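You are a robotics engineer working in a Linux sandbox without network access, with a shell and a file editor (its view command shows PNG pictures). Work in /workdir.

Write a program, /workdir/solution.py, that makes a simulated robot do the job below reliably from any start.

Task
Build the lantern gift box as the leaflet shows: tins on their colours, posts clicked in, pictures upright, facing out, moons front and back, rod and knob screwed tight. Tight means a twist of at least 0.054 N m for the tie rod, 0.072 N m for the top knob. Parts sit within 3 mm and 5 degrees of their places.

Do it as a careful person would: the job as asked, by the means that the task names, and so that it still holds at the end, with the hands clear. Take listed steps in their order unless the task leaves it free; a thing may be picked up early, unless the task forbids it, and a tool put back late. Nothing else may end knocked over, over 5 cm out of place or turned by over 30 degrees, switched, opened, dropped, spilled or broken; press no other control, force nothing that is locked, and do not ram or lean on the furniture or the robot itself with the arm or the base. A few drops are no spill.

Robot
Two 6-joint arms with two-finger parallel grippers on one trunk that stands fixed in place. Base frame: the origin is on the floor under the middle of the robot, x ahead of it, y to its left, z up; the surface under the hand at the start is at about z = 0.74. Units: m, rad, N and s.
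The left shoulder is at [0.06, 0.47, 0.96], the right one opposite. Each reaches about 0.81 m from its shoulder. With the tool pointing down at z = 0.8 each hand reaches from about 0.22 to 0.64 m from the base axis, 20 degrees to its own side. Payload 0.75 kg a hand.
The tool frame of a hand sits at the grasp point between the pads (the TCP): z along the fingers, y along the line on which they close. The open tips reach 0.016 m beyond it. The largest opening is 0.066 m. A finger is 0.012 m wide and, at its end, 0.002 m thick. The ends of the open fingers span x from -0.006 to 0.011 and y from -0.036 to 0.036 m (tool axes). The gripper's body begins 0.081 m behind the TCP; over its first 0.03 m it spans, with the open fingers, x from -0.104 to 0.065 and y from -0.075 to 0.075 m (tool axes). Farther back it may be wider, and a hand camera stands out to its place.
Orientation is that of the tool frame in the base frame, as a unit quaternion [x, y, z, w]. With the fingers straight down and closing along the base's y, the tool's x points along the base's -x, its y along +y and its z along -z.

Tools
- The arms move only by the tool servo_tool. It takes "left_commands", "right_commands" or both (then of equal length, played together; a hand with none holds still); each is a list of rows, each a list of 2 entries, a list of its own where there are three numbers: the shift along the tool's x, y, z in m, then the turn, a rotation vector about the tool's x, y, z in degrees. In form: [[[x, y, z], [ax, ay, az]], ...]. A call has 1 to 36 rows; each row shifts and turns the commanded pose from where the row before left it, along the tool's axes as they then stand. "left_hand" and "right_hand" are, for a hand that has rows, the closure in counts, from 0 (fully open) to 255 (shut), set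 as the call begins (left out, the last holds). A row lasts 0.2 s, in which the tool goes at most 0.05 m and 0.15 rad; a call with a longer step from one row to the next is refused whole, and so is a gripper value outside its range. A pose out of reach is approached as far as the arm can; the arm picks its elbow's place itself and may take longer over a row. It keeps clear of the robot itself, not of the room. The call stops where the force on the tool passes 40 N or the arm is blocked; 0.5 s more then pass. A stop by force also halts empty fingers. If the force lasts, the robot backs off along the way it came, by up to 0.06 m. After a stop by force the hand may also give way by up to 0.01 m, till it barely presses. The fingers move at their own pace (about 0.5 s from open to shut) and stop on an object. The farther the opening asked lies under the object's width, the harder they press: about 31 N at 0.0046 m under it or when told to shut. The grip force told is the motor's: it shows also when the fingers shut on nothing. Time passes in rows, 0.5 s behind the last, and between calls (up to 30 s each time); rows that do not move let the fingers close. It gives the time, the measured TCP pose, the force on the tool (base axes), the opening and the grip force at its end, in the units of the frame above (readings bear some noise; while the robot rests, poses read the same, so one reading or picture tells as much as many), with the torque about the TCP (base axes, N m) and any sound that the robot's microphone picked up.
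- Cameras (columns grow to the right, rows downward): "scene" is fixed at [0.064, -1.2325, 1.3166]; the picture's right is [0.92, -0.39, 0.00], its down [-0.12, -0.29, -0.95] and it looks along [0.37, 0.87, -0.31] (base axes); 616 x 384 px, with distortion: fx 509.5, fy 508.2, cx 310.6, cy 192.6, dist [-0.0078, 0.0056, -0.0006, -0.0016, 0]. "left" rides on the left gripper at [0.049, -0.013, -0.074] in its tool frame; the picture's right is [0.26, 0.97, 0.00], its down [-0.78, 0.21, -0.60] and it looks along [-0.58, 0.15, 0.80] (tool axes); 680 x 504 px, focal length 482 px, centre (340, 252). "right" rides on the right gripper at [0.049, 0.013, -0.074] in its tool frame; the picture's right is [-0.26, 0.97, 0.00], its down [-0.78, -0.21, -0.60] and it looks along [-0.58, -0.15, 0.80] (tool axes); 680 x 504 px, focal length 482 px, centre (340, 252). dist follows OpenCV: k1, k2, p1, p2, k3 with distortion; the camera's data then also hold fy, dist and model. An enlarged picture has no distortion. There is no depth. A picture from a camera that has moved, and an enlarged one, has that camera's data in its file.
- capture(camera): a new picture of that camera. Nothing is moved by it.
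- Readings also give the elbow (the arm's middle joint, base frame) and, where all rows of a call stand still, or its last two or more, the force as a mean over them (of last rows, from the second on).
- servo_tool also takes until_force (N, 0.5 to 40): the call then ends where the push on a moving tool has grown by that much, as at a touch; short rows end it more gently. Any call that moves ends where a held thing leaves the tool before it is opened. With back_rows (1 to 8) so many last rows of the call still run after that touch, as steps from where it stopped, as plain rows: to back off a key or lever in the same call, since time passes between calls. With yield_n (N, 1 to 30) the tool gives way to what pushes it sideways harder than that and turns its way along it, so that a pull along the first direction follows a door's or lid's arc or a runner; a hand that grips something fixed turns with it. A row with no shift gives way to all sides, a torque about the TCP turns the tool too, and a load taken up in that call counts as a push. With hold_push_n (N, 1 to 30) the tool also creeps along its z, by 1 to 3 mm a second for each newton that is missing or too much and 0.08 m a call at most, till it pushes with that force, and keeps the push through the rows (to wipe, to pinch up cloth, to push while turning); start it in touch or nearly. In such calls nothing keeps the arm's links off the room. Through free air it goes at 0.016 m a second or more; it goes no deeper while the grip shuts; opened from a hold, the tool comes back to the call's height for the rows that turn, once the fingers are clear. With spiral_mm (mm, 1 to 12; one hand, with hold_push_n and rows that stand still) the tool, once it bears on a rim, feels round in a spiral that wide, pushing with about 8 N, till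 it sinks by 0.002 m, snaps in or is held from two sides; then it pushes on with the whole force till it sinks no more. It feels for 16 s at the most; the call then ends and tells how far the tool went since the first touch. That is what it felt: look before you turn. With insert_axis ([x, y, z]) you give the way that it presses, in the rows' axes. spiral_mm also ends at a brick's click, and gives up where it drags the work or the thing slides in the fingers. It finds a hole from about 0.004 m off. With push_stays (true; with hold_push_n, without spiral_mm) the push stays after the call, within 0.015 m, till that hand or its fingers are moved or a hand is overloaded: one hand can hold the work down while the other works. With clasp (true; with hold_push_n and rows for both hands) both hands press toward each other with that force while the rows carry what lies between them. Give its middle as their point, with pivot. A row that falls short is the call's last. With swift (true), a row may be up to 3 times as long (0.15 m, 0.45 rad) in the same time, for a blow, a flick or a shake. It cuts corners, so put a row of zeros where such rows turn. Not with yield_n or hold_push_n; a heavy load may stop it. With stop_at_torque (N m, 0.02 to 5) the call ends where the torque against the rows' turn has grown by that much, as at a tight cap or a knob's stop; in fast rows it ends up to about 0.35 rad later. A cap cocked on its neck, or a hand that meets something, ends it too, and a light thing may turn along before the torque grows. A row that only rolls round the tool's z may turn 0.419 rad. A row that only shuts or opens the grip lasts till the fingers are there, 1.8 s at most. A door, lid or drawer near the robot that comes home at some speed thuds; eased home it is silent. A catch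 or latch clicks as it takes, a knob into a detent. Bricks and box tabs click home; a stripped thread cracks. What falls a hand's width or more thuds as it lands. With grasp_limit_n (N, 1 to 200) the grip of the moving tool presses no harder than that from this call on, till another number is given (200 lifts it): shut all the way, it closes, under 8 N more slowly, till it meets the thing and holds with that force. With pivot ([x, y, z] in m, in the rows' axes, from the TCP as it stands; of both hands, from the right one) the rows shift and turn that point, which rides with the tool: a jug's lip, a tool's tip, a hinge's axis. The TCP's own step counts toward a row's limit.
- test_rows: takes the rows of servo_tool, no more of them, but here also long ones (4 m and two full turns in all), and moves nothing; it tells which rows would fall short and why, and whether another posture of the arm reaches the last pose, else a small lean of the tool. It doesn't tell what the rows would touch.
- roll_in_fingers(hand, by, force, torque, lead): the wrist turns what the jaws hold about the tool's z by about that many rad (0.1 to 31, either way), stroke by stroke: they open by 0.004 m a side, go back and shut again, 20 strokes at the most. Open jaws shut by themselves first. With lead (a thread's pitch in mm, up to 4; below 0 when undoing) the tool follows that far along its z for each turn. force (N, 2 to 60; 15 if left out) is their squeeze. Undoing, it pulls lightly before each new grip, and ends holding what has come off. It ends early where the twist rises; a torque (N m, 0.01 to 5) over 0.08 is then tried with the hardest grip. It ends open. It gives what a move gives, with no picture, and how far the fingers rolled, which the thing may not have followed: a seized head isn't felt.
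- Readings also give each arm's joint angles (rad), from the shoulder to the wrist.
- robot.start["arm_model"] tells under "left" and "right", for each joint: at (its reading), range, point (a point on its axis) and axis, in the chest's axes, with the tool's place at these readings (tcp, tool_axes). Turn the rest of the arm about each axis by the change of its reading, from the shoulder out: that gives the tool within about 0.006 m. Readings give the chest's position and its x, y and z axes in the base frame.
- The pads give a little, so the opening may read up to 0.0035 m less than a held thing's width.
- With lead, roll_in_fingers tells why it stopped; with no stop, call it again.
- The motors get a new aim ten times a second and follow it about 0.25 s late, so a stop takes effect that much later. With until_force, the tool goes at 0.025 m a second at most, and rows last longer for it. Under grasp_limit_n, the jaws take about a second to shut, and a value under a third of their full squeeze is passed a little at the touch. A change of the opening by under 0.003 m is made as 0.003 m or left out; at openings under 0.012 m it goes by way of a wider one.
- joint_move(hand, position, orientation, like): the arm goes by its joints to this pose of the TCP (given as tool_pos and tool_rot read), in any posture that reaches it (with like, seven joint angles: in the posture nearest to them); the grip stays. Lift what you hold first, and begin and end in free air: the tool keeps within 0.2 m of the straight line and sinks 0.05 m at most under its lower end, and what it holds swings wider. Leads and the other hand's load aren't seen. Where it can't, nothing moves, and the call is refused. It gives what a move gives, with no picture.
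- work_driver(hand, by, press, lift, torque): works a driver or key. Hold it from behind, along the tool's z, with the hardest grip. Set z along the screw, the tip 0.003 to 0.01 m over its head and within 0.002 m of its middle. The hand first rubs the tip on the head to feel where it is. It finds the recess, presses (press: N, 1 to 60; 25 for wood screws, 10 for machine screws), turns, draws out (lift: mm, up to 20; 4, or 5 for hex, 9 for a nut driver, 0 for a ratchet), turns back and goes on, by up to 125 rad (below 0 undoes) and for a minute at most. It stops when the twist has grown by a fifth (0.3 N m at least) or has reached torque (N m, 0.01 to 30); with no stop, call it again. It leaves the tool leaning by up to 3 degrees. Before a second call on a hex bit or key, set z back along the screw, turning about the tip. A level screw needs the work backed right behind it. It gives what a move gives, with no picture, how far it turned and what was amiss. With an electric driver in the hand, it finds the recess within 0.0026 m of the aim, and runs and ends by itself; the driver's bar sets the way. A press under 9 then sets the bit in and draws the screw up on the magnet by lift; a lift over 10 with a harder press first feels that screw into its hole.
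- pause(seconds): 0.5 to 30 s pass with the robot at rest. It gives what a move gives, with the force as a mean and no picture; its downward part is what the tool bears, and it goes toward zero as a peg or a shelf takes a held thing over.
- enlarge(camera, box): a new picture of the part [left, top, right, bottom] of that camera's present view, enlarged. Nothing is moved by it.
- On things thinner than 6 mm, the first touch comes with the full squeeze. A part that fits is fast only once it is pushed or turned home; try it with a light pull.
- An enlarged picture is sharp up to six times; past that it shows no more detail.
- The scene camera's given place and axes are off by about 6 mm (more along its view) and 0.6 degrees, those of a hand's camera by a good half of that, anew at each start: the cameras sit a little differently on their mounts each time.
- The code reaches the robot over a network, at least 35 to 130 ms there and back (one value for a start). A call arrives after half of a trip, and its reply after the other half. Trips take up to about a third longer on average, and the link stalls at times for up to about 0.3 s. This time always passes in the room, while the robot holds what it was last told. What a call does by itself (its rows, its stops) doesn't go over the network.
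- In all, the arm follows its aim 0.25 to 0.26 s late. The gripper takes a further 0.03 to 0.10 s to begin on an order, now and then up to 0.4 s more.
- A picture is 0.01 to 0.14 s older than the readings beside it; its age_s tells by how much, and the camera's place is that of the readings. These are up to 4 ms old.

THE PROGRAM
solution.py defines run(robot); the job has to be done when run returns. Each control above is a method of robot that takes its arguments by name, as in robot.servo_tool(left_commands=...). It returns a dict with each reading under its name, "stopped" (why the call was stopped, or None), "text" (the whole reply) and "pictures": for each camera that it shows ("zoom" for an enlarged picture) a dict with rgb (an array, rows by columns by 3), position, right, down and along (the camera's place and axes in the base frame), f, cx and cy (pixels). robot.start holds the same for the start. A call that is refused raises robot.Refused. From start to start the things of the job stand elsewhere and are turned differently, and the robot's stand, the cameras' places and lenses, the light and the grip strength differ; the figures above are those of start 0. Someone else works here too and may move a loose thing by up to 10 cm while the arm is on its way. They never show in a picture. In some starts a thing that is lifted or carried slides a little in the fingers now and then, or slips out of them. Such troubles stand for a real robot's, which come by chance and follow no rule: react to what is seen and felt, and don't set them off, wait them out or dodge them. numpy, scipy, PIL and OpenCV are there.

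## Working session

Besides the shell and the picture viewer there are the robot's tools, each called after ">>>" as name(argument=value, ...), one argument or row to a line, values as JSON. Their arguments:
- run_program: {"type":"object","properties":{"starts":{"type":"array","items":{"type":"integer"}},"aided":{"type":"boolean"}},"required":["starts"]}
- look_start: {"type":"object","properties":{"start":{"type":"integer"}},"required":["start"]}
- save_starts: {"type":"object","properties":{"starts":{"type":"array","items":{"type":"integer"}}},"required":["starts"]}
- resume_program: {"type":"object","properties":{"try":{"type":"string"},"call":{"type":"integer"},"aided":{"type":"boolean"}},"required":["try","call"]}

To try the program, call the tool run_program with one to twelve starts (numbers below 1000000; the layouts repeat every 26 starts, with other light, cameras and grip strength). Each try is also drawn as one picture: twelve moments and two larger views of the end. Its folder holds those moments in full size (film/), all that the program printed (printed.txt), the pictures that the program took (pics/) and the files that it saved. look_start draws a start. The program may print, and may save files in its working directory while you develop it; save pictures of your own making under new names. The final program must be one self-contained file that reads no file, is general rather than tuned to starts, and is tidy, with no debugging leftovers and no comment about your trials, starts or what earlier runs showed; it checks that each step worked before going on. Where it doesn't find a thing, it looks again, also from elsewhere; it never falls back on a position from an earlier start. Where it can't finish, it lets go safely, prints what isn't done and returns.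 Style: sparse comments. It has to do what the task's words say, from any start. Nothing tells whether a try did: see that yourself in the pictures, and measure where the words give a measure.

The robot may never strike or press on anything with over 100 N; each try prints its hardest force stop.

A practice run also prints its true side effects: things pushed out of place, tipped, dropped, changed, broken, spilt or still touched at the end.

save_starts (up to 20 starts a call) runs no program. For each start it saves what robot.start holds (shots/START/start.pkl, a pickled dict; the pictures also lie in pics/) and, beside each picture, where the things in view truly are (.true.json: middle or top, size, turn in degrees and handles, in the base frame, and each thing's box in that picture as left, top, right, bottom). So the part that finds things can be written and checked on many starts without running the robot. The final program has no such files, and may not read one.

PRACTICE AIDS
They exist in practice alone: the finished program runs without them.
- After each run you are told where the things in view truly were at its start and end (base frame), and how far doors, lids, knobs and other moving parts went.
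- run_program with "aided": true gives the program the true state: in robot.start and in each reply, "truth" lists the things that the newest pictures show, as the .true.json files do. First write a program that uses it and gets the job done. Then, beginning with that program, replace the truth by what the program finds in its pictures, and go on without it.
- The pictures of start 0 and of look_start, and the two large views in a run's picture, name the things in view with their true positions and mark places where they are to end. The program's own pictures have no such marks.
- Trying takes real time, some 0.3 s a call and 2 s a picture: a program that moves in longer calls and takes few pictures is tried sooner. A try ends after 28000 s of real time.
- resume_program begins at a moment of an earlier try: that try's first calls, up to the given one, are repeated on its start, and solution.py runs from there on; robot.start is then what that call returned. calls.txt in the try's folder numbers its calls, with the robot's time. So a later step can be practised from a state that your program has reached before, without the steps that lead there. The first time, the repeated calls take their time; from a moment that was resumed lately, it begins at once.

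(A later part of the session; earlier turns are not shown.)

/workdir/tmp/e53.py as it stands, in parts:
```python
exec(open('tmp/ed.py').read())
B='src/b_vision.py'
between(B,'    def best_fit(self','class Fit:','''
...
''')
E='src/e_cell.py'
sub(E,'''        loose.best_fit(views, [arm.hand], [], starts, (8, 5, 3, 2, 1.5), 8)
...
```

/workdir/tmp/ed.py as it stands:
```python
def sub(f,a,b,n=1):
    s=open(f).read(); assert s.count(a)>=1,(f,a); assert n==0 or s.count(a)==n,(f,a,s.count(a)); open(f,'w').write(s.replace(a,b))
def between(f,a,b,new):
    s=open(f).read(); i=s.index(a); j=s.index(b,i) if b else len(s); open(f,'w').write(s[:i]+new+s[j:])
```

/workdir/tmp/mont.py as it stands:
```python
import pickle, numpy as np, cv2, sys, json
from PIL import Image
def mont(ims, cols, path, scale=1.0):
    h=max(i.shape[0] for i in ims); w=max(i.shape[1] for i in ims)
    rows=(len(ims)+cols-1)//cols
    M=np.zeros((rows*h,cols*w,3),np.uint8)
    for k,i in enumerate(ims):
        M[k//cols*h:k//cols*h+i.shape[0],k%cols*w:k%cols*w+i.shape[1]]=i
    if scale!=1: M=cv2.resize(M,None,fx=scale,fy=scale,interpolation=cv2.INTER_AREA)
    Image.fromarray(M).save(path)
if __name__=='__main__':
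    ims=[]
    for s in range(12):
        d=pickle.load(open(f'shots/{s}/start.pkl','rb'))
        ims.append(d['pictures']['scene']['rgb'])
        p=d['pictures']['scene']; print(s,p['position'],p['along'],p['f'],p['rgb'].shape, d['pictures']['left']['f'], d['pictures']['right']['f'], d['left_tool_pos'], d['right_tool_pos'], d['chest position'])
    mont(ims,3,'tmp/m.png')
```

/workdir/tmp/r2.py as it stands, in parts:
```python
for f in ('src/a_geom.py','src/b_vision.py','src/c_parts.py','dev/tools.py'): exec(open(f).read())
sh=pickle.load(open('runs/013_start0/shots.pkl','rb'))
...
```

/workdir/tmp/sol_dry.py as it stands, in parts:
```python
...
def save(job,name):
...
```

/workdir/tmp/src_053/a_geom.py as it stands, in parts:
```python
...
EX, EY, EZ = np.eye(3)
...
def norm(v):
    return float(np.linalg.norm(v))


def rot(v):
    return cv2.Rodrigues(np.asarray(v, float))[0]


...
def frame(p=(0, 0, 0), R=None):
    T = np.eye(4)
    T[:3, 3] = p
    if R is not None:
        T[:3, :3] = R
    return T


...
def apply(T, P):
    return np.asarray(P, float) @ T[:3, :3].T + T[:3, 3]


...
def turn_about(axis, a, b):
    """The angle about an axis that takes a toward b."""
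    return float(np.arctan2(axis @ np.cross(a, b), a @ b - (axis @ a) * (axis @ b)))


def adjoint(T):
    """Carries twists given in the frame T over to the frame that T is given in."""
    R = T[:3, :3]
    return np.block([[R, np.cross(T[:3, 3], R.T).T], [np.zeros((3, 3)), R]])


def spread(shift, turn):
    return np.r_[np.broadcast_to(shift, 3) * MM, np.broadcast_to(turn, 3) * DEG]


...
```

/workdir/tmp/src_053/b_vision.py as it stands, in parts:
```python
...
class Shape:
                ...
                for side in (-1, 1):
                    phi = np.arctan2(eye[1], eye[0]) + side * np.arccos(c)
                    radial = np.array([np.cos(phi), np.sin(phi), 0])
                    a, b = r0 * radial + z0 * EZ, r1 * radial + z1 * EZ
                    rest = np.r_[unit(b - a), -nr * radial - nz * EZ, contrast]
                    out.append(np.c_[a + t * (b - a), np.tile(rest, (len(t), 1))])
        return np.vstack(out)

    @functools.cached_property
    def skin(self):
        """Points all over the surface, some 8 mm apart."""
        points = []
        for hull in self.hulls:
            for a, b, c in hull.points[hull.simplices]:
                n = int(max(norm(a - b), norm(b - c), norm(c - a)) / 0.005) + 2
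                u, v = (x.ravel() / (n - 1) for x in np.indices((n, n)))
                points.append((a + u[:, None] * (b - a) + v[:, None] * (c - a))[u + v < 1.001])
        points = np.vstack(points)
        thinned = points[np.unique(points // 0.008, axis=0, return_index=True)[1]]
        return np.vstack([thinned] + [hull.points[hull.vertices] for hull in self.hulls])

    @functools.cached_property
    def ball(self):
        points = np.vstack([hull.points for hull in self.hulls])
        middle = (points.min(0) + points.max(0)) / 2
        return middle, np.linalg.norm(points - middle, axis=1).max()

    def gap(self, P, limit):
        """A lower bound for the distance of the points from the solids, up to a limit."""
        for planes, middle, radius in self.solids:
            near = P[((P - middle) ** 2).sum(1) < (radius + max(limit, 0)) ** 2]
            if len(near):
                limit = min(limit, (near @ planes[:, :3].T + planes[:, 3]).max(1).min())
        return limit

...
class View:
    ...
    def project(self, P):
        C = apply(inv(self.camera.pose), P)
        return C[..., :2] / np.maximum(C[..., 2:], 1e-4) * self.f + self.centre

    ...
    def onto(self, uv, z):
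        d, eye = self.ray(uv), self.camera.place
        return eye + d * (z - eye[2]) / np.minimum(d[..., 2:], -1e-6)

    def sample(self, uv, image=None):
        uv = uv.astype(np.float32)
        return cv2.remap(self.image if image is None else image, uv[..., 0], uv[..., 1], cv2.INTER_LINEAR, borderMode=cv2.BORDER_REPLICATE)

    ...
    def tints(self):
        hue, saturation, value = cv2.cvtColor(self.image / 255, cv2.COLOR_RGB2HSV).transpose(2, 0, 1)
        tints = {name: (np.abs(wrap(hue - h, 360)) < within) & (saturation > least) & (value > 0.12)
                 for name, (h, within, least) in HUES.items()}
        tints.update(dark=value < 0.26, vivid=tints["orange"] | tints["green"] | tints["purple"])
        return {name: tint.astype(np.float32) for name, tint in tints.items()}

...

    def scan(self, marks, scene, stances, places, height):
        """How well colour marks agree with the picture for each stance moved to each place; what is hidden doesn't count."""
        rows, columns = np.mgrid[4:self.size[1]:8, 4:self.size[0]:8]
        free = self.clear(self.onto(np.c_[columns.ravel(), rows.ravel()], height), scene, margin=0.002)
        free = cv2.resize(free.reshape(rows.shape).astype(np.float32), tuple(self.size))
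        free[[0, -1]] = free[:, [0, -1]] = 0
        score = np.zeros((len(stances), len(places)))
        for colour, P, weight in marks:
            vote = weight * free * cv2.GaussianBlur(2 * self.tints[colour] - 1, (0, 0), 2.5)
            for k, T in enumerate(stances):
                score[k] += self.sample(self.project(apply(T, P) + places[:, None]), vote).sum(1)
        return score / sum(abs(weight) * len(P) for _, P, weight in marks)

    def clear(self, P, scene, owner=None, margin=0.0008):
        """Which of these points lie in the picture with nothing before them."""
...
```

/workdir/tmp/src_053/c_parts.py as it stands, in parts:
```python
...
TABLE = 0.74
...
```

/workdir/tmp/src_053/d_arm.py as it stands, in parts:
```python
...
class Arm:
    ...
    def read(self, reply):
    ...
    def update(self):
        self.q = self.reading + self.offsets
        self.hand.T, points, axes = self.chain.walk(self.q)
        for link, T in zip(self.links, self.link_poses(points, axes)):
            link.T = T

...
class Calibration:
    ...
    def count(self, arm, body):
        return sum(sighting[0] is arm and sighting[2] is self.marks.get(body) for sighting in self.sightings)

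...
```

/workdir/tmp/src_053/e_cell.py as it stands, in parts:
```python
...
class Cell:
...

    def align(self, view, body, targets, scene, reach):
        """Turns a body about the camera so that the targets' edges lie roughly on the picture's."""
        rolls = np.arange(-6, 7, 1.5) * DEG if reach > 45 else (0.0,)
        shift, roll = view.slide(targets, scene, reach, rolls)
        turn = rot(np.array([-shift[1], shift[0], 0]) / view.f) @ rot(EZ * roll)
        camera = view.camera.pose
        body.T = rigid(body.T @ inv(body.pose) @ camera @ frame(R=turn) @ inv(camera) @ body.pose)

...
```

```bash
cd /workdir && cat tmp/wset.py tmp/pf.py tmp/cl.py tmp/sh.sh tmp/mm.py; cat dev/aided.py dev/full.py; cat build.py; ls dev
```

```text
# cases of watch() rebuilt from a run's log, trace and pictures
import os; os.environ['OMP_NUM_THREADS']=os.environ['OPENBLAS_NUM_THREADS']='1'
import sys,re,glob,json,pickle,time,copy
os.makedirs('/workdir/tmp/w%d'%os.getpid(),exist_ok=True); os.chdir('/workdir/tmp/w%d'%os.getpid())
exec(compile(open(os.environ.get('SOL','/workdir/solution.py')).read(),'/workdir/solution.py','exec'))
cv2.setNumThreads(1)
import builtins; builtins.CLASSES=globals()
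from PIL import Image
def unp(p):
    class U(pickle.Unpickler):
        def persistent_load(s,p): return None
    return U(open(p,'rb')).load()[1]
SH={}
def shapes(job):
    for b in job.things+[job.knob]:
        if b.name not in SH:
            SH[b.name]={'post':post_shape,'rod':rod_shape,'base':base_shape,'knob':knob_shape,'tin':tin_shape,'panel':panel_shape,'rack':rack_shape,
                'large roof':lambda:roof_shape(*LARGE_ROOF),'small roof':lambda:roof_shape(*SMALL_ROOF)}[b.name]()
        b.shape=SH[b.name]
    for k in('moon','blossoms'):
        if k not in SH: SH[k]=panel_shape(k)
    for b in job.panels: b.shape=SH['moon' if b in job.moons else 'blossoms']
def part_of(job,K):
    return (job.tins+job.posts+[job.rod]+[job.panels[i] for i in (1,0,3,2)]+job.roofs+[job.knob])[K-4]
def pic(f):
    j=json.load(open(f[:-3]+'json')); j['rgb']=np.array(Image.open(f).convert('RGB')); return j
def cases(run,names=None,every=1,only=None):
    d='/workdir/runs/'+run+'/'
    calls=[l.split()[3] for l in open(d+'calls.txt') if l[0].isdigit()]
    nums=[int(l.split()[0]) for l in open(d+'calls.txt') if l[0].isdigit()]
    files=sorted((f for f in glob.glob(d+'pics/*.png') if not os.path.basename(f).startswith('000_')),key=lambda f:int(os.path.basename(f).split('_')[0]))
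    T=pickle.load(open(d+'trace.pkl','rb')); P={}; R={}; i=k=0
    for n,c in zip(nums,calls):
        if c=='capture': P[n]=files[k]; k+=1; R[n]=T[i-1][3] if i else None
        else: i+=1
    K=None; cnt=0
    for l in open(d+'log.txt'):
        w=l.split()
        if len(w)>2 and w[1]=='STEP': K=int(w[2]); job=None; dB=np.eye(4); dP=np.eye(4)
        if len(w)>2 and w[1]=='watch':
            c=int(w[0][1:-1]); m=re.findall(r'\[([^\[\]]*)\]',l)
            dB=dB@twist(np.array(m[-1].split(),float)*spread(1,1))
            dp=twist(np.array(m[-2].split(),float)*spread(1,1))
            cnt+=1
            if (names and not any(n in l.split('[')[1] for n in names)) or cnt%every or (only and c not in only): continue
            if job is None:
                job=unp(d+f'step{K}.pkl'); B0=job.base.T.copy(); shapes(job); part=part_of(job,K)
                if os.path.exists(d+f'step{K+1}.pkl'):
                    j2=unp(d+f'step{K+1}.pkl'); part.grip,part.goal=part_of(j2,K).grip,part_of(j2,K).goal
                    if j2.rack is not None: job.rack.T=j2.rack.T
                elif part.name=='tin': part.grip=frame(EZ*.062,aim(0,5*DEG)); part.goal=frame(EZ*.016)
                elif part.name=='panel': part.grip=job.edge_grip(0,45,9); part.goal=frame(EZ*.03)
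                elif part.name=='rod': part.grip=frame(EZ*.162,aim(0)); part.goal=frame(EZ*.03)
                else: job=None; continue
                if part not in job.things: job.things.append(part)
            arm=job.left if K<17 else job.right
            for a in job.arms: a.read(R[c]); a.load=None
            part.parent,part.T,arm.load=arm.hand,inv(part.grip),part
            job.base.T=B0@dB
            arm.capture=lambda keep=False,f=P[c],a=arm:View(pic(f),a.camera)
            arm.mate.capture=lambda keep=False,f=P[c-1],a=arm.mate:View(pic(f),a.camera)
            yield (run,c),job,arm,part
RUNS=[os.path.basename(r) for r in sorted(glob.glob('/workdir/runs/'+os.environ.get('RUN','050')+'_start*'))]
import sys,glob,os
def picfile(run,call):
    d='/workdir/runs/'+run+'/'
    L=[l.split() for l in open(d+'calls.txt') if l[0].isdigit()]
    files=sorted((f for f in glob.glob(d+'pics/*.png') if not os.path.basename(f).startswith('000_')),key=lambda f:int(os.path.basename(f).split('_')[0]))
    k=0
    for w in L:
        if w[3]=='capture':
            if int(w[0])==call: return files[k]
            k+=1
if __name__=='__main__':
    for c in sys.argv[2:]: print(picfile(sys.argv[1],int(c)))
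import sys,pickle,numpy as np
d='/workdir/runs/'+sys.argv[1]+'/'; a,b=int(sys.argv[2]),int(sys.argv[3])
L=[l.split() for l in open(d+'calls.txt') if l[0].isdigit()]
T=pickle.load(open(d+'trace.pkl','rb')); i=0
for w in L:
    if w[3]=='capture':
        if a<=int(w[0])<=b: print(w[0],'capture',w[4:6])
        continue
    t=T[i]; i+=1
    if a<=int(w[0])<=b:
        s=t[0]; r=t[3]; print(w[0],s[0],r['time'],len(t[2].get(s+'_commands',[])),t[2].get(s+'_hand',''),r[s+'_tool_pos'],r[s+'_opening'],r[s+'_wrist_force'],r['stopped'] or '')
#!/bin/bash
# usage: sh.sh RUN FROM TO [exclude]
awk -v a=$2 -v b=$3 '{ if (match($0,/^\[[0-9]+\]/)) { n=substr($0,2,RLENGTH-2)+0 } if (n>=a && n<=b) print }' /workdir/runs/$1/log.txt | grep -vE "viewpoint|^ \[|SAVED|candidate${4:+|$4}" | sed -E 's/  +/ /g; s/\[ /[/g; s/([0-9]\.[0-9]{2})[0-9]+/\1/g' | cut -c1-${W:-190}
import sys; sys.path.insert(0,'/workdir/tmp')
from mont import *
cols=int(sys.argv[1]); sc=float(sys.argv[2])
ims=[]
for f in sys.argv[3:]:
    i=np.array(Image.open(f).convert('RGB')).copy()
    cv2.putText(i,f.split('/')[-1][:-4],(4,16),cv2.FONT_HERSHEY_SIMPLEX,0.55,(255,255,0),1,cv2.LINE_AA)
    ims.append(i)
mont(ims,cols,'/workdir/tmp/m.png',sc)
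def guess(job,robot):
    g=lambda n:truths(robot,n)
    b=g('lantern base')[0]; job.base=Body('base',base_shape(),level(*b['centre'][:2],.742,b['yaw']*DEG))
    posts=np.array(sorted([t['centre'] for t in g('corner post')],key=lambda c:c[1])); rod=np.array(g('tie rod')[0]['centre'])
    d=rod-posts[0]; yaw=np.arctan2(-d[0],d[1]); c=(posts.sum(0)+rod)/5
    rack=job.rack=Body('rack',rack_shape(),level(c[0],c[1],.74,yaw))
    job.tins=[Body('tin',tin_shape(),frame(np.array(p)*MM),rack) for p in TIN_SLOTS]
    job.posts=[Body('post',post_shape(),frame(np.array(p)*MM),rack) for p in POST_SLOTS]
    job.rod=Body('rod',rod_shape(),frame(np.array(ROD_SLOT)*MM),rack)
    job.panels=[Body('panel',panel_shape(),frame(np.array(p)*MM,rot(EY*DEG*(2.7 if p[0]>100 else 0))),rack) for p in PANEL_SLOTS]
    job.roofs=[]
    for n,h,t in (('large roof',LARGE_ROOF,0),('small roof',SMALL_ROOF,0)):
        b=g(n)[0]; job.roofs.append(Body(n,roof_shape(*h),level(*b['centre'][:2],.749,b['yaw']*DEG)))
    job.things=[job.base,rack,job.rod]+job.tins+job.posts+job.panels+job.roofs
def survey(job):
    L,R=job.arms
    job.rest(R)
    stock=job.tins+job.posts+[job.rod,job.rack]+job.panels[:2]
    for arm,body,tg,focus,views in ((L,job.rack,stock,apply(job.rack.T,(-.02,0,.08)),[((-30,),.36,(0,)),((-85,-70),.33,(10,)),((15,0),.36,(25,10)),((-40,),.3,(30,20))]),
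            (R,job.base,[job.base],job.base.place+[0,0,.03],[((40,),.33,(0,10)),((100,85),.3,(10,20)),((-5,10),.3,(20,10)),((50,),.24,(35,25))])):
        V=[]
        for az,d,t in views:
            job.travel(arm,job.viewpoint(arm,focus,az,(d,d+.05),t),still=4); v=arm.capture(); V.append((v,arm.reply))
        job.measure_mount(arm,[v for v,_ in V])
        for v,r in V:
            arm.read(r)
            if job.sight(arm,v,body,tg,60): job.calibration.solve()
        note(arm.side,arm.offsets/DEG,job.calibration.misses)
        if arm is L: job.rest(L)
def save(job,name):
    class P(pickle.Pickler):
        def persistent_id(s,o): return 'robot' if o is job.left.robot else None
        def reducer_override(s,o):
            if isinstance(o,type) and o.__module__=='<run_path>': return eval,('__import__("builtins").CLASSES["%s"]'%o.__name__,)
            return NotImplemented
    keep=[getattr(a,'reply',None) for a in job.arms]
    for a in job.arms: a.reply=None
    P(open(name+'.pkl','wb')).dump((CALLS[0],job))
    for a,k in zip(job.arms,keep): a.reply=k
    note('SAVED',name,'real',round(time.time()-T0))
def restore(robot,path):
    import builtins; builtins.CLASSES=globals()
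    class U(pickle.Unpickler):
        def persistent_load(s,p): return robot
    CALLS[0],job=U(open(path,'rb')).load()
    for a in job.arms: a.__dict__.setdefault('aimed',None)
    job.room.shape=room_shape()
    for a in job.arms: a.chain.sense=np.sign(a.chain.axes[5] @ a.chain.tool[:3, 2])
    job.__dict__.setdefault('knob',Body('knob',knob_shape()))
    for r,h in zip(job.roofs,(LARGE_ROOF,SMALL_ROOF)): r.shape=roof_shape(*h)
    for b in job.things:
        f={'post':post_shape,'rod':rod_shape,'base':base_shape,'knob':knob_shape}.get(b.name)
        if f: b.shape=f()
    return job
T0=time.time()
def bench(job):
    L,R=job.arms
    job.slide_base(); c=job.base.place+[0,0,.03]
    job.calibrate(R,job.base,[job.base],c,[((70,),.28,(15,)),((130,120),.28,(10,))]); job.rest(R)
    job.calibrate(L,job.base,[job.base],c,[((-70,),.28,(15,)),((-130,-120),.28,(10,))])
    note(L.offsets/DEG,R.offsets/DEG,job.calibration.misses); note(job.base.place*1000,yaw_of(job.base.T)/DEG,job.rack.place*1000)
run=guarded(run)
import sys,glob,re
final='final' in sys.argv
parts=[open(f).read().rstrip('\n')+'\n' for f in sorted(glob.glob('src/*.py'))]
s='\n\n'.join(parts)
if final:
    s=''.join(l for l in s.splitlines(True) if not l.rstrip().endswith('#dbg'))
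else:
    s+='\n\n'+open('dev/dbg.py').read()
    for f in sys.argv[1:]: s+='\n\n'+open(f).read()
open('solution.py','w').write(s)
compile(s,'solution.py','exec')
aided.py
dbg.py
dry.py
e1.py
e10.py
e11.py
e12.py
e13.py
e14.py
e2.py
e3.py
e4.py
e5.py
e6.py
e7.py
e8.py
e9.py
full.py
meas.py
tools.py
x0.py
```

```bash
cd /workdir && ls runs/056_start120 | head -30; ls runs/056_start120/pics | tail -40; python tmp/cl.py 056_start120 84 120; sed -n '/SAVED step5/,$p' runs/056_start120/log.txt | head -60
```

```text
calls.txt
film
film.png
log.txt
pics
printed.txt
s0003_1_sight.jpg
s0005_2_sight.jpg
s0007_3_sight.jpg
s0009_4_sight.jpg
s0011_5_sight.jpg
s0016_6_sight.jpg
s0018_7_sight.jpg
s0020_8_sight.jpg
s0022_9_sight.jpg
s0024_10_sight.jpg
s0028_11_sight.jpg
s0030_12_sight.jpg
s0035_13_roof.jpg
s0035_14_roof.jpg
s0035_15_roof.jpg
s0035_16_roof.jpg
s0038_17_take.jpg
s0053_18_sight.jpg
s0055_19_sight.jpg
s0058_20_sight.jpg
s0060_21_sight.jpg
s0063_22_take.jpg
s0071_23_watch.jpg
s0071_24_watch.jpg
089_right.json
089_right.png
090_left.json
090_left.png
100_right.json
100_right.png
101_left.json
101_left.png
106_right.json
106_right.png
110_left.json
110_left.png
125_left.json
125_left.png
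127_left.json
127_left.png
133_left.json
133_left.png
135_left.json
135_left.png
141_left.json
141_left.png
143_left.json
143_left.png
149_left.json
149_left.png
151_left.json
151_left.png
156_left.json
156_left.png
159_left.json
159_left.png
164_left.json
164_left.png
166_left.json
166_left.png
172_left.json
172_left.png
174_left.json
174_left.png
84 l 164.1 8  [0.2549, 0.0211, 0.8831] 0.0505 [0.3, -0.3, -4.6] 
85 capture []
86 l 165.8 3 38 [0.2552, 0.0204, 0.8853] 0.0563 [0.0, 1.7, -3.9] 
87 l 169.3 14  [0.4556, 0.1648, 0.875] 0.0563 [0.6, -1.1, 1.5] 
88 capture []
89 l 171.4 3  [0.4533, 0.1697, 0.8673] 0.0563 [-0.4, 1.3, 1.5] 
90 l 173.1 6  [0.4559, 0.1702, 0.831] 0.0563 [1.3, -0.1, 2.0] 
91 l 174.3 3  [0.4528, 0.1704, 0.8284] 0.0563 [7.3, -4.4, -2.2] 
92 l 175.7 3 255 [0.452, 0.1697, 0.8285] 0.0386 [6.0, -5.4, -0.2] 
93 l 177.7 6  [0.4498, 0.1719, 0.8639] 0.0 [-0.7, 1.0, 0.0] stopped in row 5 (left hand): the held thing left the tool; the commanded pose is now the measured one
94 l 178.9 3  [0.4496, 0.1715, 0.8642] 0.0 [0.1, -0.7, -3.3] 
95 l 180.5 3 193 [0.4499, 0.171, 0.8646] 0.0159 [1.1, -0.6, -2.7] 
96 l 182.3 6  [0.4505, 0.1709, 0.9083] 0.0159 [-0.3, 0.0, -3.6] 
97 r 183.3 2  [0.1446, -0.0872, 0.8771] 0.0661 [0.0, 2.0, -2.4] 
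98 l 184.9 3 0 [0.4507, 0.1702, 0.9103] 0.0658 [-1.3, -0.5, -3.2] 
99 r 188.6 15  [0.2975, -0.3934, 1.0789] 0.0661 [-0.8, 0.8, -3.8] 
100 l 191.5 11  [0.333, 0.2504, 1.0619] 0.0658 [5.8, -4.0, 2.2] 
101 capture []
102 l 195.3 10  [0.3274, 0.2274, 0.9153] 0.0658 [1.2, -0.9, 3.3] 
103 capture []
104 l 197.3 3  [0.327, 0.2269, 0.9152] 0.0658 [-1.0, 0.5, 0.3] 
105 r 198.3 2  [0.2983, -0.394, 1.0806] 0.0661 [-0.9, -1.8, -2.0] 
106 l 199.5 3 0 [0.3271, 0.2269, 0.9152] 0.0658 [-0.9, 0.6, 0.1] 
107 l 202.2 10  [0.3329, 0.2471, 1.0565] 0.0658 [-0.5, 0.0, -3.9] 
108 capture []
109 l 205.9 10  [0.3281, 0.2208, 0.9169] 0.0658 [1.1, 0.3, 2.7] 
110 capture []
111 l 207.8 2  [0.3279, 0.2204, 0.917] 0.0658 [0.6, -2.1, 1.8] 
112 r 208.8 2  [0.2993, -0.3934, 1.0802] 0.0661 [-3.1, -1.1, -4.2] 
113 l 210.0 3 0 [0.3277, 0.2205, 0.9168] 0.0658 [0.2, -1.4, 1.1] 
114 l 212.4 9  [0.3281, 0.198, 1.0534] 0.0658 [-4.5, 4.6, -2.3] 
115 capture []
116 l 215.9 9  [0.3162, 0.1871, 0.9196] 0.0658 [5.7, -3.6, 0.1] 
117 capture []
118 l 217.5 2  [0.3163, 0.1869, 0.9197] 0.0658 [1.1, -2.1, -0.5] 
119 r 218.5 2  [0.3005, -0.3927, 1.0807] 0.0661 [-3.9, -1.7, -4.1] 
120 l 219.7 3 0 [0.3163, 0.1869, 0.9197] 0.0658 [1.0, -2.0, -1.0] 
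[85] SAVED step5 real 145
[85] STEP 5 the green tin
[85]    choose tin (-15, 7.0, 164) pick z [ 0.08 -0.04 -1.  ] at [ 0.  0. 72.]
[88]    rack 1035 0.87 [-0.53  0.68  0.42  0.01  0.02  0.09]
[88]    confirm tin (149, 0.7680412371134021) [-0.12 -0.01  0.47 -0.06  0.04  0.  ]
[89]       settle 1 [-0.19 -0.29 -0.64] [-0.13  0.2   0.14]
[91]       settle 1 [-0.35  0.54 -1.85] [0.29 0.01 0.24]
[92]    gripped 38.6 [ 0.45 -1.05 -0.03  0.31  0.06 -0.04]
[93]     left servo_tool STOP stopped in row 5 (left hand): the held thing left the tool; the commanded pose is now the measured one 
[93] RETRY the tin slipped from the fingers ['place_tin:1983', 'hold:1864', 'take:1856', 'lift:972', 'follow:934', 'send:910', 'call:901']
[99]    viewpoint 0.95 False [[ 0.58 -0.14 -0.8 ]
 [ 0.28  0.27  1.13]]
[101]    candidate rack 0.56 [0.52 0.21 0.74] 0
[101]    sight left rack 823 0.67 [ 2.31  1.85  0.07 -0.   -0.2  -0.09]
[101]    viewpoint 0.82 False [[ 0.7  -0.34 -0.63]
 [ 0.26  0.27  0.97]]
[103]    rack 983 0.7 [0.32 0.39 0.09 0.02 0.03 0.07]
[103]    confirm tin (64, 0.3333333333333333) [ 1.48 -3.91 -0.03  0.03 -0.02  0.  ]
[103] RETRY the tin isn't where it was ['recover:2294', 'find_part:1585', 'confirm:1552']
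[106]    viewpoint 0.95 False [[ 0.58 -0.13 -0.8 ]
 [ 0.28  0.27  1.13]]
[108]    candidate rack 0.56 [0.51 0.22 0.74] 5
[108]    sight left rack 836 0.68 [ 7.87 -4.6   0.42  0.09 -0.21 -5.  ]
[108]    viewpoint 0.82 False [[ 0.71 -0.32 -0.63]
 [ 0.26  0.26  0.97]]
[110]    rack 973 0.7 [ 0.15  0.08 -0.    0.02  0.02  0.04]
[110]    confirm tin (49, 0.2538860103626943) [ 1.25 -3.9   0.07  0.    0.1   0.  ]
[110] RETRY the tin isn't where it was ['recover:2294', 'find_part:1585', 'confirm:1552']
[113]    viewpoint 0.95 False [[ 0.59  0.02 -0.8 ]
 [ 0.27  0.21  1.13]]
[115]    candidate rack 0.6 [0.51 0.21 0.74] 0
[115]    sight left rack 857 0.69 [ 8.42  2.   -0.09  0.02 -0.01 -0.01]
[115]    viewpoint 0.82 False [[ 0.77 -0.13 -0.63]
 [ 0.25  0.21  0.97]]
[117]    rack 970 0.7 [-0.6  -0.05  0.42 -0.02  0.03  0.05]
[117]    confirm tin (55, 0.28061224489795916) [-1.8   1.29 -0.02 -0.01 -0.18  0.  ]
[117] RETRY the tin isn't where it was ['recover:2294', 'find_part:1585', 'confirm:1552']
[120]    viewpoint 0.95 False [[ 0.59 -0.03 -0.8 ]
 [ 0.27  0.22  1.13]]
[122]    candidate rack 0.56 [0.53 0.21 0.74] 0
[122]    sight left rack 831 0.68 [-3.75  2.12  0.44 -0.04 -0.2  -0.03]
[122]    viewpoint 0.82 False [[ 0.75 -0.19 -0.63]
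 [ 0.25  0.23  0.97]]
[124]    rack 957 0.7 [0.44 0.02 0.41 0.   0.03 0.02]
[124]    confirm tin (44, 0.22797927461139897) [ 0.55 -1.45  0.2   0.05  0.09  0.  ]
[124] RETRY the tin isn't where it was ['recover:2294', 'find_part:1585', 'confirm:1552']
[127]    viewpoint 0.95 False [[ 0.51 -0.31 -0.8 ]
 [ 0.31  0.34  1.13]]
[129]    candidate rack 0.57 [0.53 0.22 0.74] 0
[129]    sight left rack 818 0.63 [-4.3  -3.82 -0.08  0.08 -0.07 -0.08]
[129]    viewpoint 0.82 False [[ 0.57 -0.53 -0.63]
 [ 0.3   0.32  0.97]]
[131]    rack 852 0.62 [-0.04 -0.09  0.18  0.01  0.03  0.05]
[131]    confirm tin (47, 0.24479166666666666) [-1.01  2.93 -0.24 -0.08  0.02  0.  ]
[131] RETRY the tin isn't where it was ['recover:2294', 'find_part:1585', 'confirm:1552']
[134]    viewpoint 0.95 False [[ 0.59 -0.01 -0.8 ]
 [ 0.27  0.22  1.13]]
[136]    candidate rack 0.64 [0.52 0.21 0.74] 0
[136]    sight left rack 891 0.71 [ 2.33  1.31  0.13 -0.05 -0.09 -0.04]
[136]    viewpoint 0.82 False [[ 0.76 -0.17 -0.63]
```

```bash
cd /workdir && cat dev/dbg.py dev/dry.py; python tmp/mm.py 3 0.8 $(python tmp/pf.py 056_start120 101 103 117) $(python tmp/pf.py 056_start125 206 208 220)
```

```text
import pickle, time, sys
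np.set_printoptions(precision=2, suppress=True, linewidth=200)
LOG=open('log.txt','w'); CALLS=[0]; SPENT=[0,0]; TRACE=[]
def note(*a):
    print(f'[{CALLS[0]}]',*a,file=LOG); LOG.flush()
def trace(arm,tool,args,reply):
    CALLS[0]+=1
    TRACE.append((arm.side,tool,args,{k:v for k,v in reply.items() if k not in('pictures','truth')},arm.command.copy(),arm.reading.copy()))
    extra=[l for l in reply['text'].split('\n') if not l.startswith(('left_','right_','chest','time','left joints','right joints','truth','stops so far','stopped in'))]
    if reply['stopped'] or (extra and tool not in('capture','enlarge')): note('   ',arm.side,tool,'STOP' if reply['stopped'] else '',reply['stopped'] or '',' | '.join(extra)[:400])
SNAPS=[0]
def snap(view,bodies,scene,tag=''):
    im=view.rgb.copy()
    for b in bodies:
        if b.shape is None: continue
        P,n,c=view.edges(b,scene)
        if not len(P): continue
        uv=view.project(apply(b.pose,P)); sc=view.nearness(apply(b.pose,P)); o,ok=view.search(uv,n*sc[:,None],c,2); ok&=np.abs(o)<.9
        for u,k in zip(uv,ok): cv2.circle(im,(int(u[0]*16),int(u[1]*16)),11,(0,255,255) if k else (255,0,255),-1,cv2.LINE_AA,4)
    SNAPS[0]+=1
    cv2.imwrite(f's{CALLS[0]:04d}_{SNAPS[0]}_{tag}.jpg',im[...,::-1],[1,92])
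def truths(robot,name): return [t for t in robot.start['truth'] if t['name']==name]
def rod_truth(robot):
    if 'truth' not in robot.start: return ''
    r=robot.capture(camera='scene'); CALLS[0]+=1
    t={t['name']:t for t in r['truth']}
    b=t['lantern base']
    return [b['yaw']]+[(t[n]['centre'],round(wrap(t[n]['yaw']-b['yaw'],360))) for n in t if 'rod' in n or 'knob' in n]

def guarded(f):
    def run(robot):
        import traceback
        try: f(robot)
        except Exception: note('CRASH',traceback.format_exc()); print(traceback.format_exc().splitlines()[-1])
        note('END real',round(time.time()-T0),np.round(SPENT),'cpu',round(time.process_time()))
        pickle.dump(TRACE,open('trace.pkl','wb'))
    return run
# kinematic dry run: python dev/dry.py LAYOUT...
import sys,os,glob,json,pickle,time,traceback
os.environ['OMP_NUM_THREADS']=os.environ['OPENBLAS_NUM_THREADS']='1'
os.makedirs('/workdir/tmp/dry%d'%os.getpid(),exist_ok=True); os.chdir('/workdir/tmp/dry%d'%os.getpid())
exec(compile(open(os.environ.get('SOL','/workdir/solution.py')).read(),'/workdir/solution.py','exec'))
class Mock:
    class Refused(Exception): pass
    def __init__(s,n):
        s.start=pickle.load(open(f'/workdir/shots/{n}/start.pkl','rb')); s.n=n
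        s.chain={k:Chain(s.start,k) for k in('left','right')}
        s.q={k:np.array(s.start[k+'_joint angles'])[JOINTS] for k in s.chain}
        s.open={k:.066 for k in s.chain}; s.time=0; s.width=0.02
        T={}
        for f in glob.glob(f'/workdir/shots/{n}/pics/*.true.json'):
            d=json.load(open(f)); d=d if isinstance(d,list) else d.get('things',d)
            for t in d: T[(t['name'],tuple(t['centre']))]=t
        s.start['truth']=list(T.values())
    def servo_tool(s,**a):
        for k in s.chain:
            if k+'_commands' in a:
                T=s.chain[k].pose(s.q[k])
                for d,r in a[k+'_commands']:
                    T=T@frame(d,rot(np.array(r)*DEG)); c=s.chain[k]
                    lim=c.limits; c.limits=lim+[-.2,.2]; q=c.solve(T,s.q[k][5],1.0); c.limits=lim
                    if q is not None: s.q[k]=q
                s.time+=.2*len(a[k+'_commands'])+.5
            if k+'_hand' in a: s.open[k]=(1-a[k+'_hand']/255)*.066 or s.width
        r={'stopped':None,'text':'heard: snap'}
        for k,c in s.chain.items():
            T=c.pose(s.q[k]); q7=np.zeros(7); q7[JOINTS]=s.q[k]
            r.update({k+'_tool_pos':T[:3,3],k+'_tool_rot':Rotation.from_matrix(T[:3,:3]).as_quat(),k+'_joint angles':q7,k+'_wrist_force':np.zeros(3),k+'_torque':np.zeros(3),k+'_opening':s.open[k]})
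        return r
FRICTION*=1e-3
Arm.strain=lambda s,f,at:np.linalg.solve(s.chain.jacobian(s.q,at),np.r_[f*[1e-4,1e-4,5e-4],0,0,0])
save=snap=lambda *a:None
Arm.capture=lambda s,keep=False:None
Kit.confirm=Kit.seated=lambda s,*a,**k:True
Cell.watch=Cell.measure_mount=lambda s,*a,**k:1.0
Cell.sight=lambda s,*a,**k:True
Calibration.solve=lambda s:None
_grasp=Job.grasp
def grasp(s,arm,part,*a,**k):
    arm.robot.width=part.width-.0005
    return _grasp(s,arm,part,*a,**k)
Job.grasp=grasp
_slide=Job.slide
def slide(s,arms,body,*a):
    arms[0].robot.width=.017 if body is s.base else .025
    return _slide(s,arms,body,*a)
Job.slide=slide
def screw(s,arm,part,*a):
    arm.grip(part.width+.02)
    arm.roll(-2.7-arm.wound); arm.roll(2.7-arm.wound)
    arm.lift(part.shape.skin[:, 2].max() + 0.025 - part.grip[2, 3])
Job.screw=screw
def layout(job,robot):
    g=lambda n:truths(robot,n)
    b=g('lantern base')[0]; job.base.T=level(*b['centre'][:2],.742,b['yaw']*DEG)
    posts=np.array([t['centre'] for t in g('corner post')]+[g('tie rod')[0]['centre']]); yaw=(g('tie rod')[0]['yaw']+90)*DEG
    c=np.array(g('tie rod')[0]['centre'])-rot(EZ*yaw)@(0,.104,0)
    job.rack.T=level(c[0],c[1],.74,yaw)
    for r in job.roofs:
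        b=g(r.name)[0]; r.T=level(*b['centre'][:2],.749,b['yaw']*DEG)
    job.things=[job.base,job.rack,job.rod]+job.tins+job.posts+job.panels+job.roofs
    job.tins=job.tins[::-1]; job.moons=[job.panels[1],job.panels[3]]
    w=np.array(square(WELL,DECK-WELL_DEPTH))*MM; job.wells=w[[3,2,1,0]]; job.front=unit((job.wells[0]+job.wells[1])*[1,1,0])
    rng=np.random.default_rng(robot.n)
    job.knob.T=frame((job.roofs[0].place[0]-.14,job.roofs[0].place[1]-.11,.749))
def discover(job,arm,body,yaws,region,hidden=()):
    job.rest(arm.mate); m=middle_of(region,.05)
    job.look(arm,m,arm.heading(m)+np.array([0,15,-15,35,-35]),(.42,.37,.3),(0,10,20),[*hidden,*job.family(body)])
    if job.done<2: layout(job,job.left.robot)
Kit.discover=discover
def survey(job):
    layout(job,job.left.robot); job.rest(job.right)
Kit.survey_rack=survey
Kit.orient_base=lambda s:None
Kit.find_roofs=lambda s,r:next(s.tray_views())
Kit.find_knob=lambda s:s.things.append(s.knob)
if __name__=='__main__':
  for n in map(int,sys.argv[1:]):
    r=Mock(n); t=time.time(); job=Lantern(r); N=[]
    def note(*a):
        if a[0]=='RETRY' or (os.environ.get('V') and any(k in str(a[0]) for k in os.environ['V'].split(','))): print('  ',job.done,*a,flush=True)
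    try: job.build(); print(n,'done',job.done,round(r.time),round(time.time()-t),flush=True)
    except Exception as e:
        print(n,'FAIL',job.done,repr(e),[f'{f.name}:{f.lineno}' for f in traceback.extract_tb(e.__traceback__)][-5:],flush=True)
```

View /workdir/tmp/m.png

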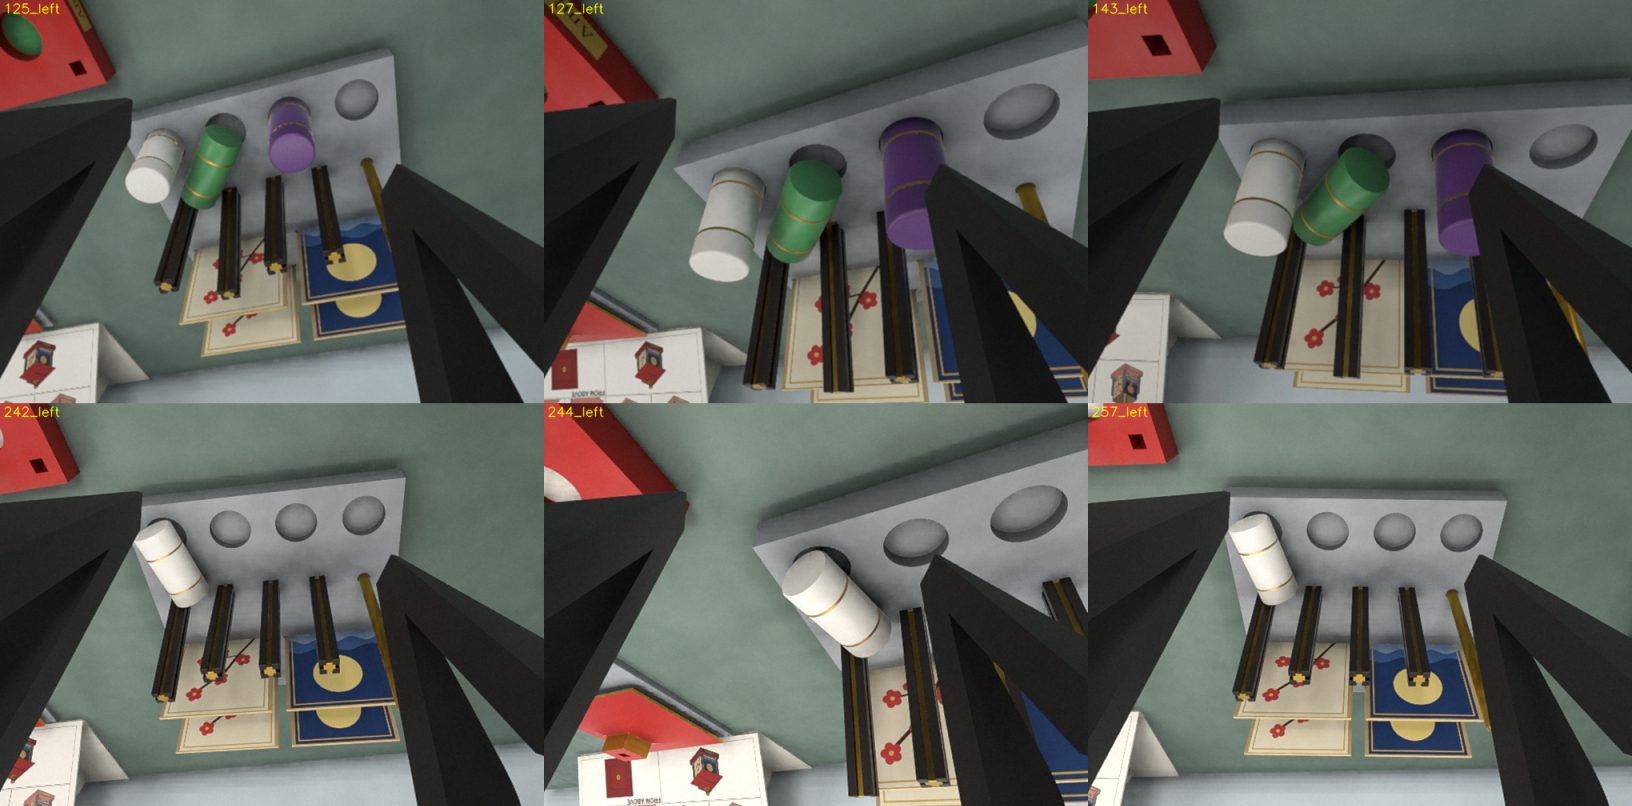

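```bash
cd /workdir && ls runs/056_start121/film | head -20; python - <<'E'
from PIL import Image
import glob
fs=sorted(glob.glob('runs/056_start121/film/*'))
print([ (f,Image.open(f).size) for f in fs[-4:]])
im=Image.open('start0/pics/000_scene.png'); im.resize((1540,960),Image.LANCZOS).save('tmp/m.png')
E
```

```text
00_0s.png
01_48s.png
02_87s.png
03_128s.png
04_185s.png
05_263s.png
06_412s.png
07_579s.png
08_771s.png
09_905s.png
10_1063s.png
11_1197s.png
[('runs/056_start121/film/08_771s.png', (640, 400)), ('runs/056_start121/film/09_905s.png', (640, 400)), ('runs/056_start121/film/10_1063s.png', (640, 400)), ('runs/056_start121/film/11_1197s.png', (640, 400))]
```

View /workdir/tmp/m.png

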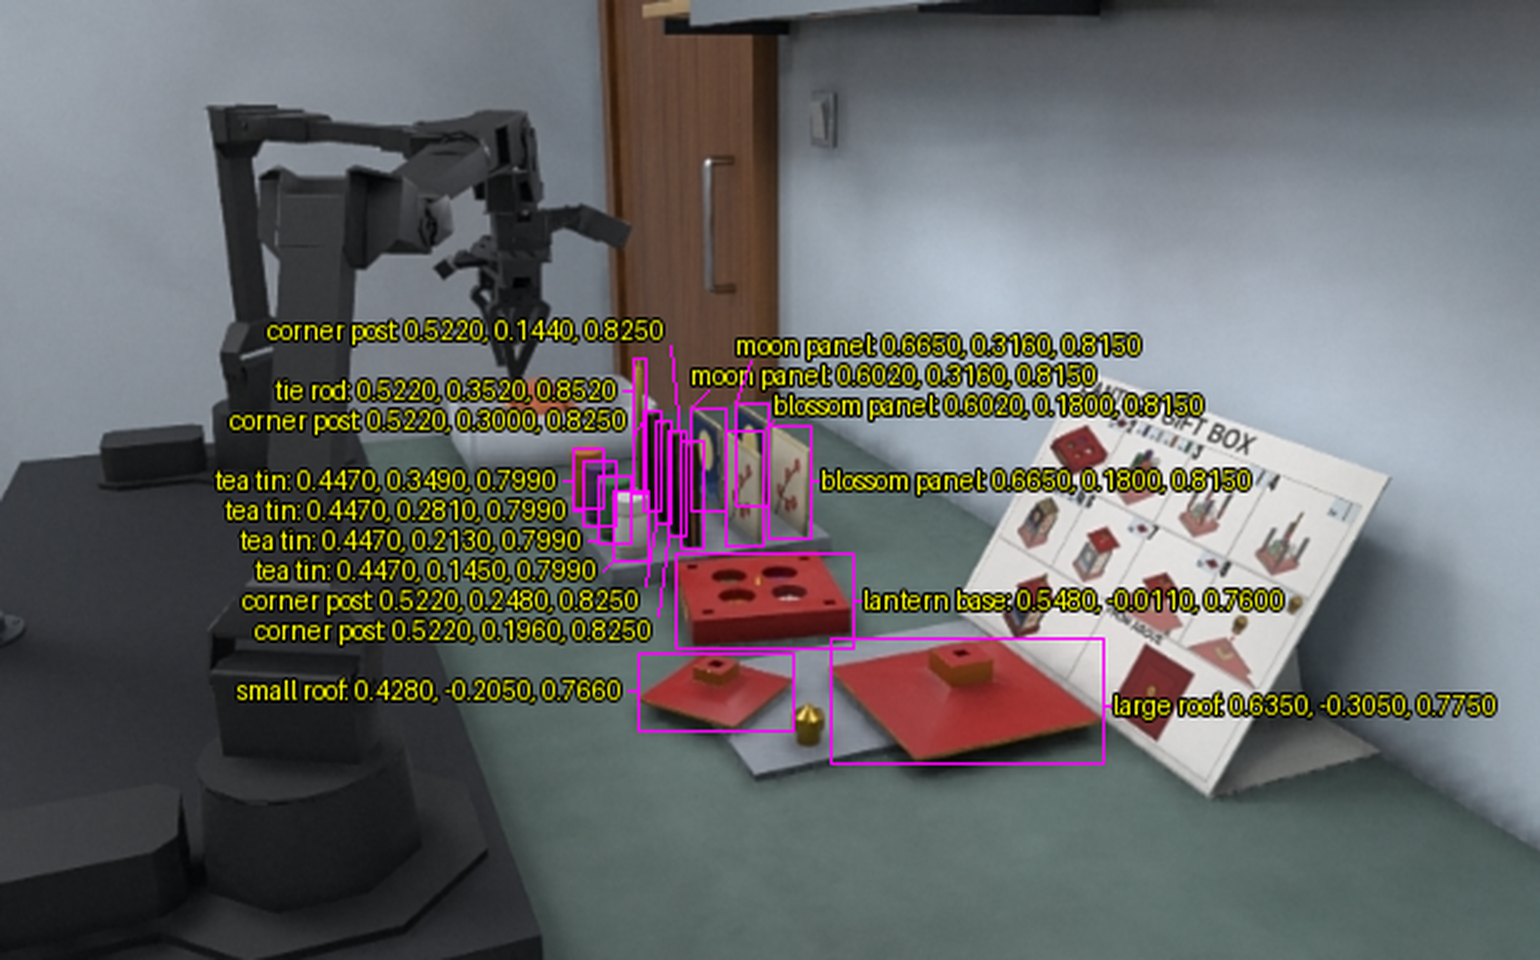

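```bash
cd /workdir && cat tmp/ed.py && cat > tmp/e1.py <<'E'
exec(open('tmp/ed.py').read())
f='src/b_vision.py'
sub(f,'''    def gap(self, P, limit):
        """A lower bound''','''    @functools.cached_property
    def probes(self):
        """Points about the middle, within the outline seen along x and just around it, and their weights."""
        _, y, z = np.ptp(self.skin, axis=0) / 2
        inner = [(0, a * y, b * z) for a in (-0.6, 0, 0.6) for b in np.linspace(-0.88, 0.88, 7)]
        y, z, steps = y + 0.004 + min(0.35 * y, 0.007), z + 0.004 + min(0.35 * y, 0.007), np.linspace(-0.8, 0.8, 5)
        outer = [p for s in (-1, 1) for t in steps for p in ((0, s * y, t * z), (0, 0.7 * t * y, s * z))]
        return np.array(inner + outer), np.r_[np.full(len(inner), 0.62 / len(inner)), np.full(len(outer), -0.38 / len(outer))]

    def gap(self, P, limit):
        """A lower bound''')
sub(f,'''        tints.update(dark=value < 0.26, vivid=tints["orange"] | tints["green"] | tints["purple"])
''','''        white = np.clip(np.log(value / np.median(value[value > 0.26]) + 1e-3) / 0.6, 0, 1) * (saturation < 0.42)
        tints.update(dark=value < 0.26, vivid=tints["orange"] | tints["green"] | tints["purple"],
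                     white=white, painted=np.maximum(white, tints["blue"] | tints["gold"]))
''')
between(f,'''    def scan(self, marks''','''        score = np.zeros((len(stances)''','''    def unhidden(self, scene, height):
        """The pixels in which nothing known stands before this height."""
        rows, columns = np.mgrid[4:self.size[1]:8, 4:self.size[0]:8]
        free = self.clear(self.onto(np.c_[columns.ravel(), rows.ravel()], height), scene, margin=0.002)
        free = cv2.resize(free.reshape(rows.shape).astype(np.float32), tuple(self.size))
        free[[0, -1]] = free[:, [0, -1]] = 0
        return free

    def vote(self, colour, blur=2.5):
        return cv2.GaussianBlur(2 * self.tints[colour] - 1, (0, 0), blur)

    def scan(self, marks, scene, stances, places, height):
        """How well colour marks agree with the picture for each stance moved to each place; what is hidden doesn't count."""
        free = self.unhidden(scene, height)
''')
sub(f,'''weight * free * cv2.GaussianBlur(2 * self.tints[colour] - 1, (0, 0), 2.5)''','''weight * free * self.vote(colour)''')
f='src/e_cell.py'
sub(f,'''    def align(self, view''','''    def sift(self, views, part, colour, scene, count=4):
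        """Scores and poses of a part, in any posture, where the pictures show its colour within its outline and not around it."""
        dice, middle, (P, weight) = self.dice, part.shape.ball[0], part.shape.probes
        corners = np.vstack([hull.points for hull in part.shape.hulls]) - middle
        frees = [view.unhidden([body for body in scene if body is not part], TABLE + 0.036) for view in views]

        def floor(R):
            return TABLE - (R[:, 2] @ corners.T).min(1)

        def rate(R, p, blur):
            points, height = P @ R.transpose(0, 2, 1) + p[:, None], p[:, 2] - floor(R)
            votes = [view.sample(view.project(points), free * view.vote(colour, blur)) @ weight for view, free in zip(views, frees)]
            return np.mean(votes, 0) - 20 * np.maximum(-height, 0) - 4 * np.maximum(height - 0.032, 0)
        seeds = []
        for view, free in zip(views, frees):
            chance = np.maximum(free * view.vote(colour), 1e-9).ravel().astype(float)
            rows, columns = np.unravel_index(dice.choice(len(chance), 6000, p=chance / chance.sum()), free.shape)
            R = Rotation.from_euler("ZY", np.c_[dice.uniform(0, 360, 6000), dice.uniform(-30, 200, 6000).clip(0, 90)], True).as_matrix()
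            seeds.append((R, view.onto(np.c_[columns, rows], (floor(R) + dice.choice([0, 0.029], 6000))[:, None])))
        R, p = (np.concatenate(x) for x in zip(*seeds))
        best = np.argsort(-rate(R, p, 6))[:200]
        for scale in np.geomspace(12, 1.5, 14):
            R, p = np.repeat(R[best], 30, 0), np.repeat(p[best], 30, 0)
            step = dice.normal(0, spread(scale, scale), (len(p), 6)) * (dice.random((len(p), 6)) < 0.4) * (np.arange(len(p)) % 30 > 0)[:, None]
            R, p = R @ Rotation.from_rotvec(step[:, 3:]).as_matrix(), p + (R @ step[:, :3, None])[..., 0]
            score = rate(R, p, max(2, scale / 2))
            best = score.reshape(-1, 30).argmax(1) + np.arange(0, len(p), 30)
        found = []
        for i in best[np.argsort(-score[best])]:
            T = frame(p[i] - R[i] @ middle, R[i])
            if score[i] > 0.08 and len(found) < count and all(norm(p[i] - apply(other, middle)) > 0.02 for _, other in found):
                found.append((score[i], T))
        return found

    def align(self, view''')
f='src/a_geom.py'
sub(f,'''def adjoint(T):''','''def belly_down(T):
    """Rolls a pose about its z till its x points as far down as it can."""
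    return T @ frame(R=rot(EZ * turn_about(T[:3, 2], T[:3, 0], -EZ)))


def adjoint(T):''')
E
python tmp/e1.py && grep -n "def scan" -A12 src/b_vision.py
```

```text
def sub(f,a,b,n=1):
    s=open(f).read(); assert s.count(a)>=1,(f,a); assert n==0 or s.count(a)==n,(f,a,s.count(a)); open(f,'w').write(s.replace(a,b))
def between(f,a,b,new):
    s=open(f).read(); i=s.index(a); j=s.index(b,i) if b else len(s); open(f,'w').write(s[:i]+new+s[j:])
258:    def scan(self, marks, scene, stances, places, height):
259-        """How well colour marks agree with the picture for each stance moved to each place; what is hidden doesn't count."""
260-        free = self.unhidden(scene, height)
261-        score = np.zeros((len(stances), len(places)))
262-        for colour, P, weight in marks:
263-            vote = weight * free * self.vote(colour)
264-            for k, T in enumerate(stances):
265-                score[k] += self.sample(self.project(apply(T, P) + places[:, None]), vote).sum(1)
266-        return score / sum(abs(weight) * len(P) for _, P, weight in marks)
267-
268-    def clear(self, P, scene, owner=None, margin=0.0008):
269-        """Which of these points lie in the picture with nothing before them."""
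270-        free = self.inside(self.project(P))
```

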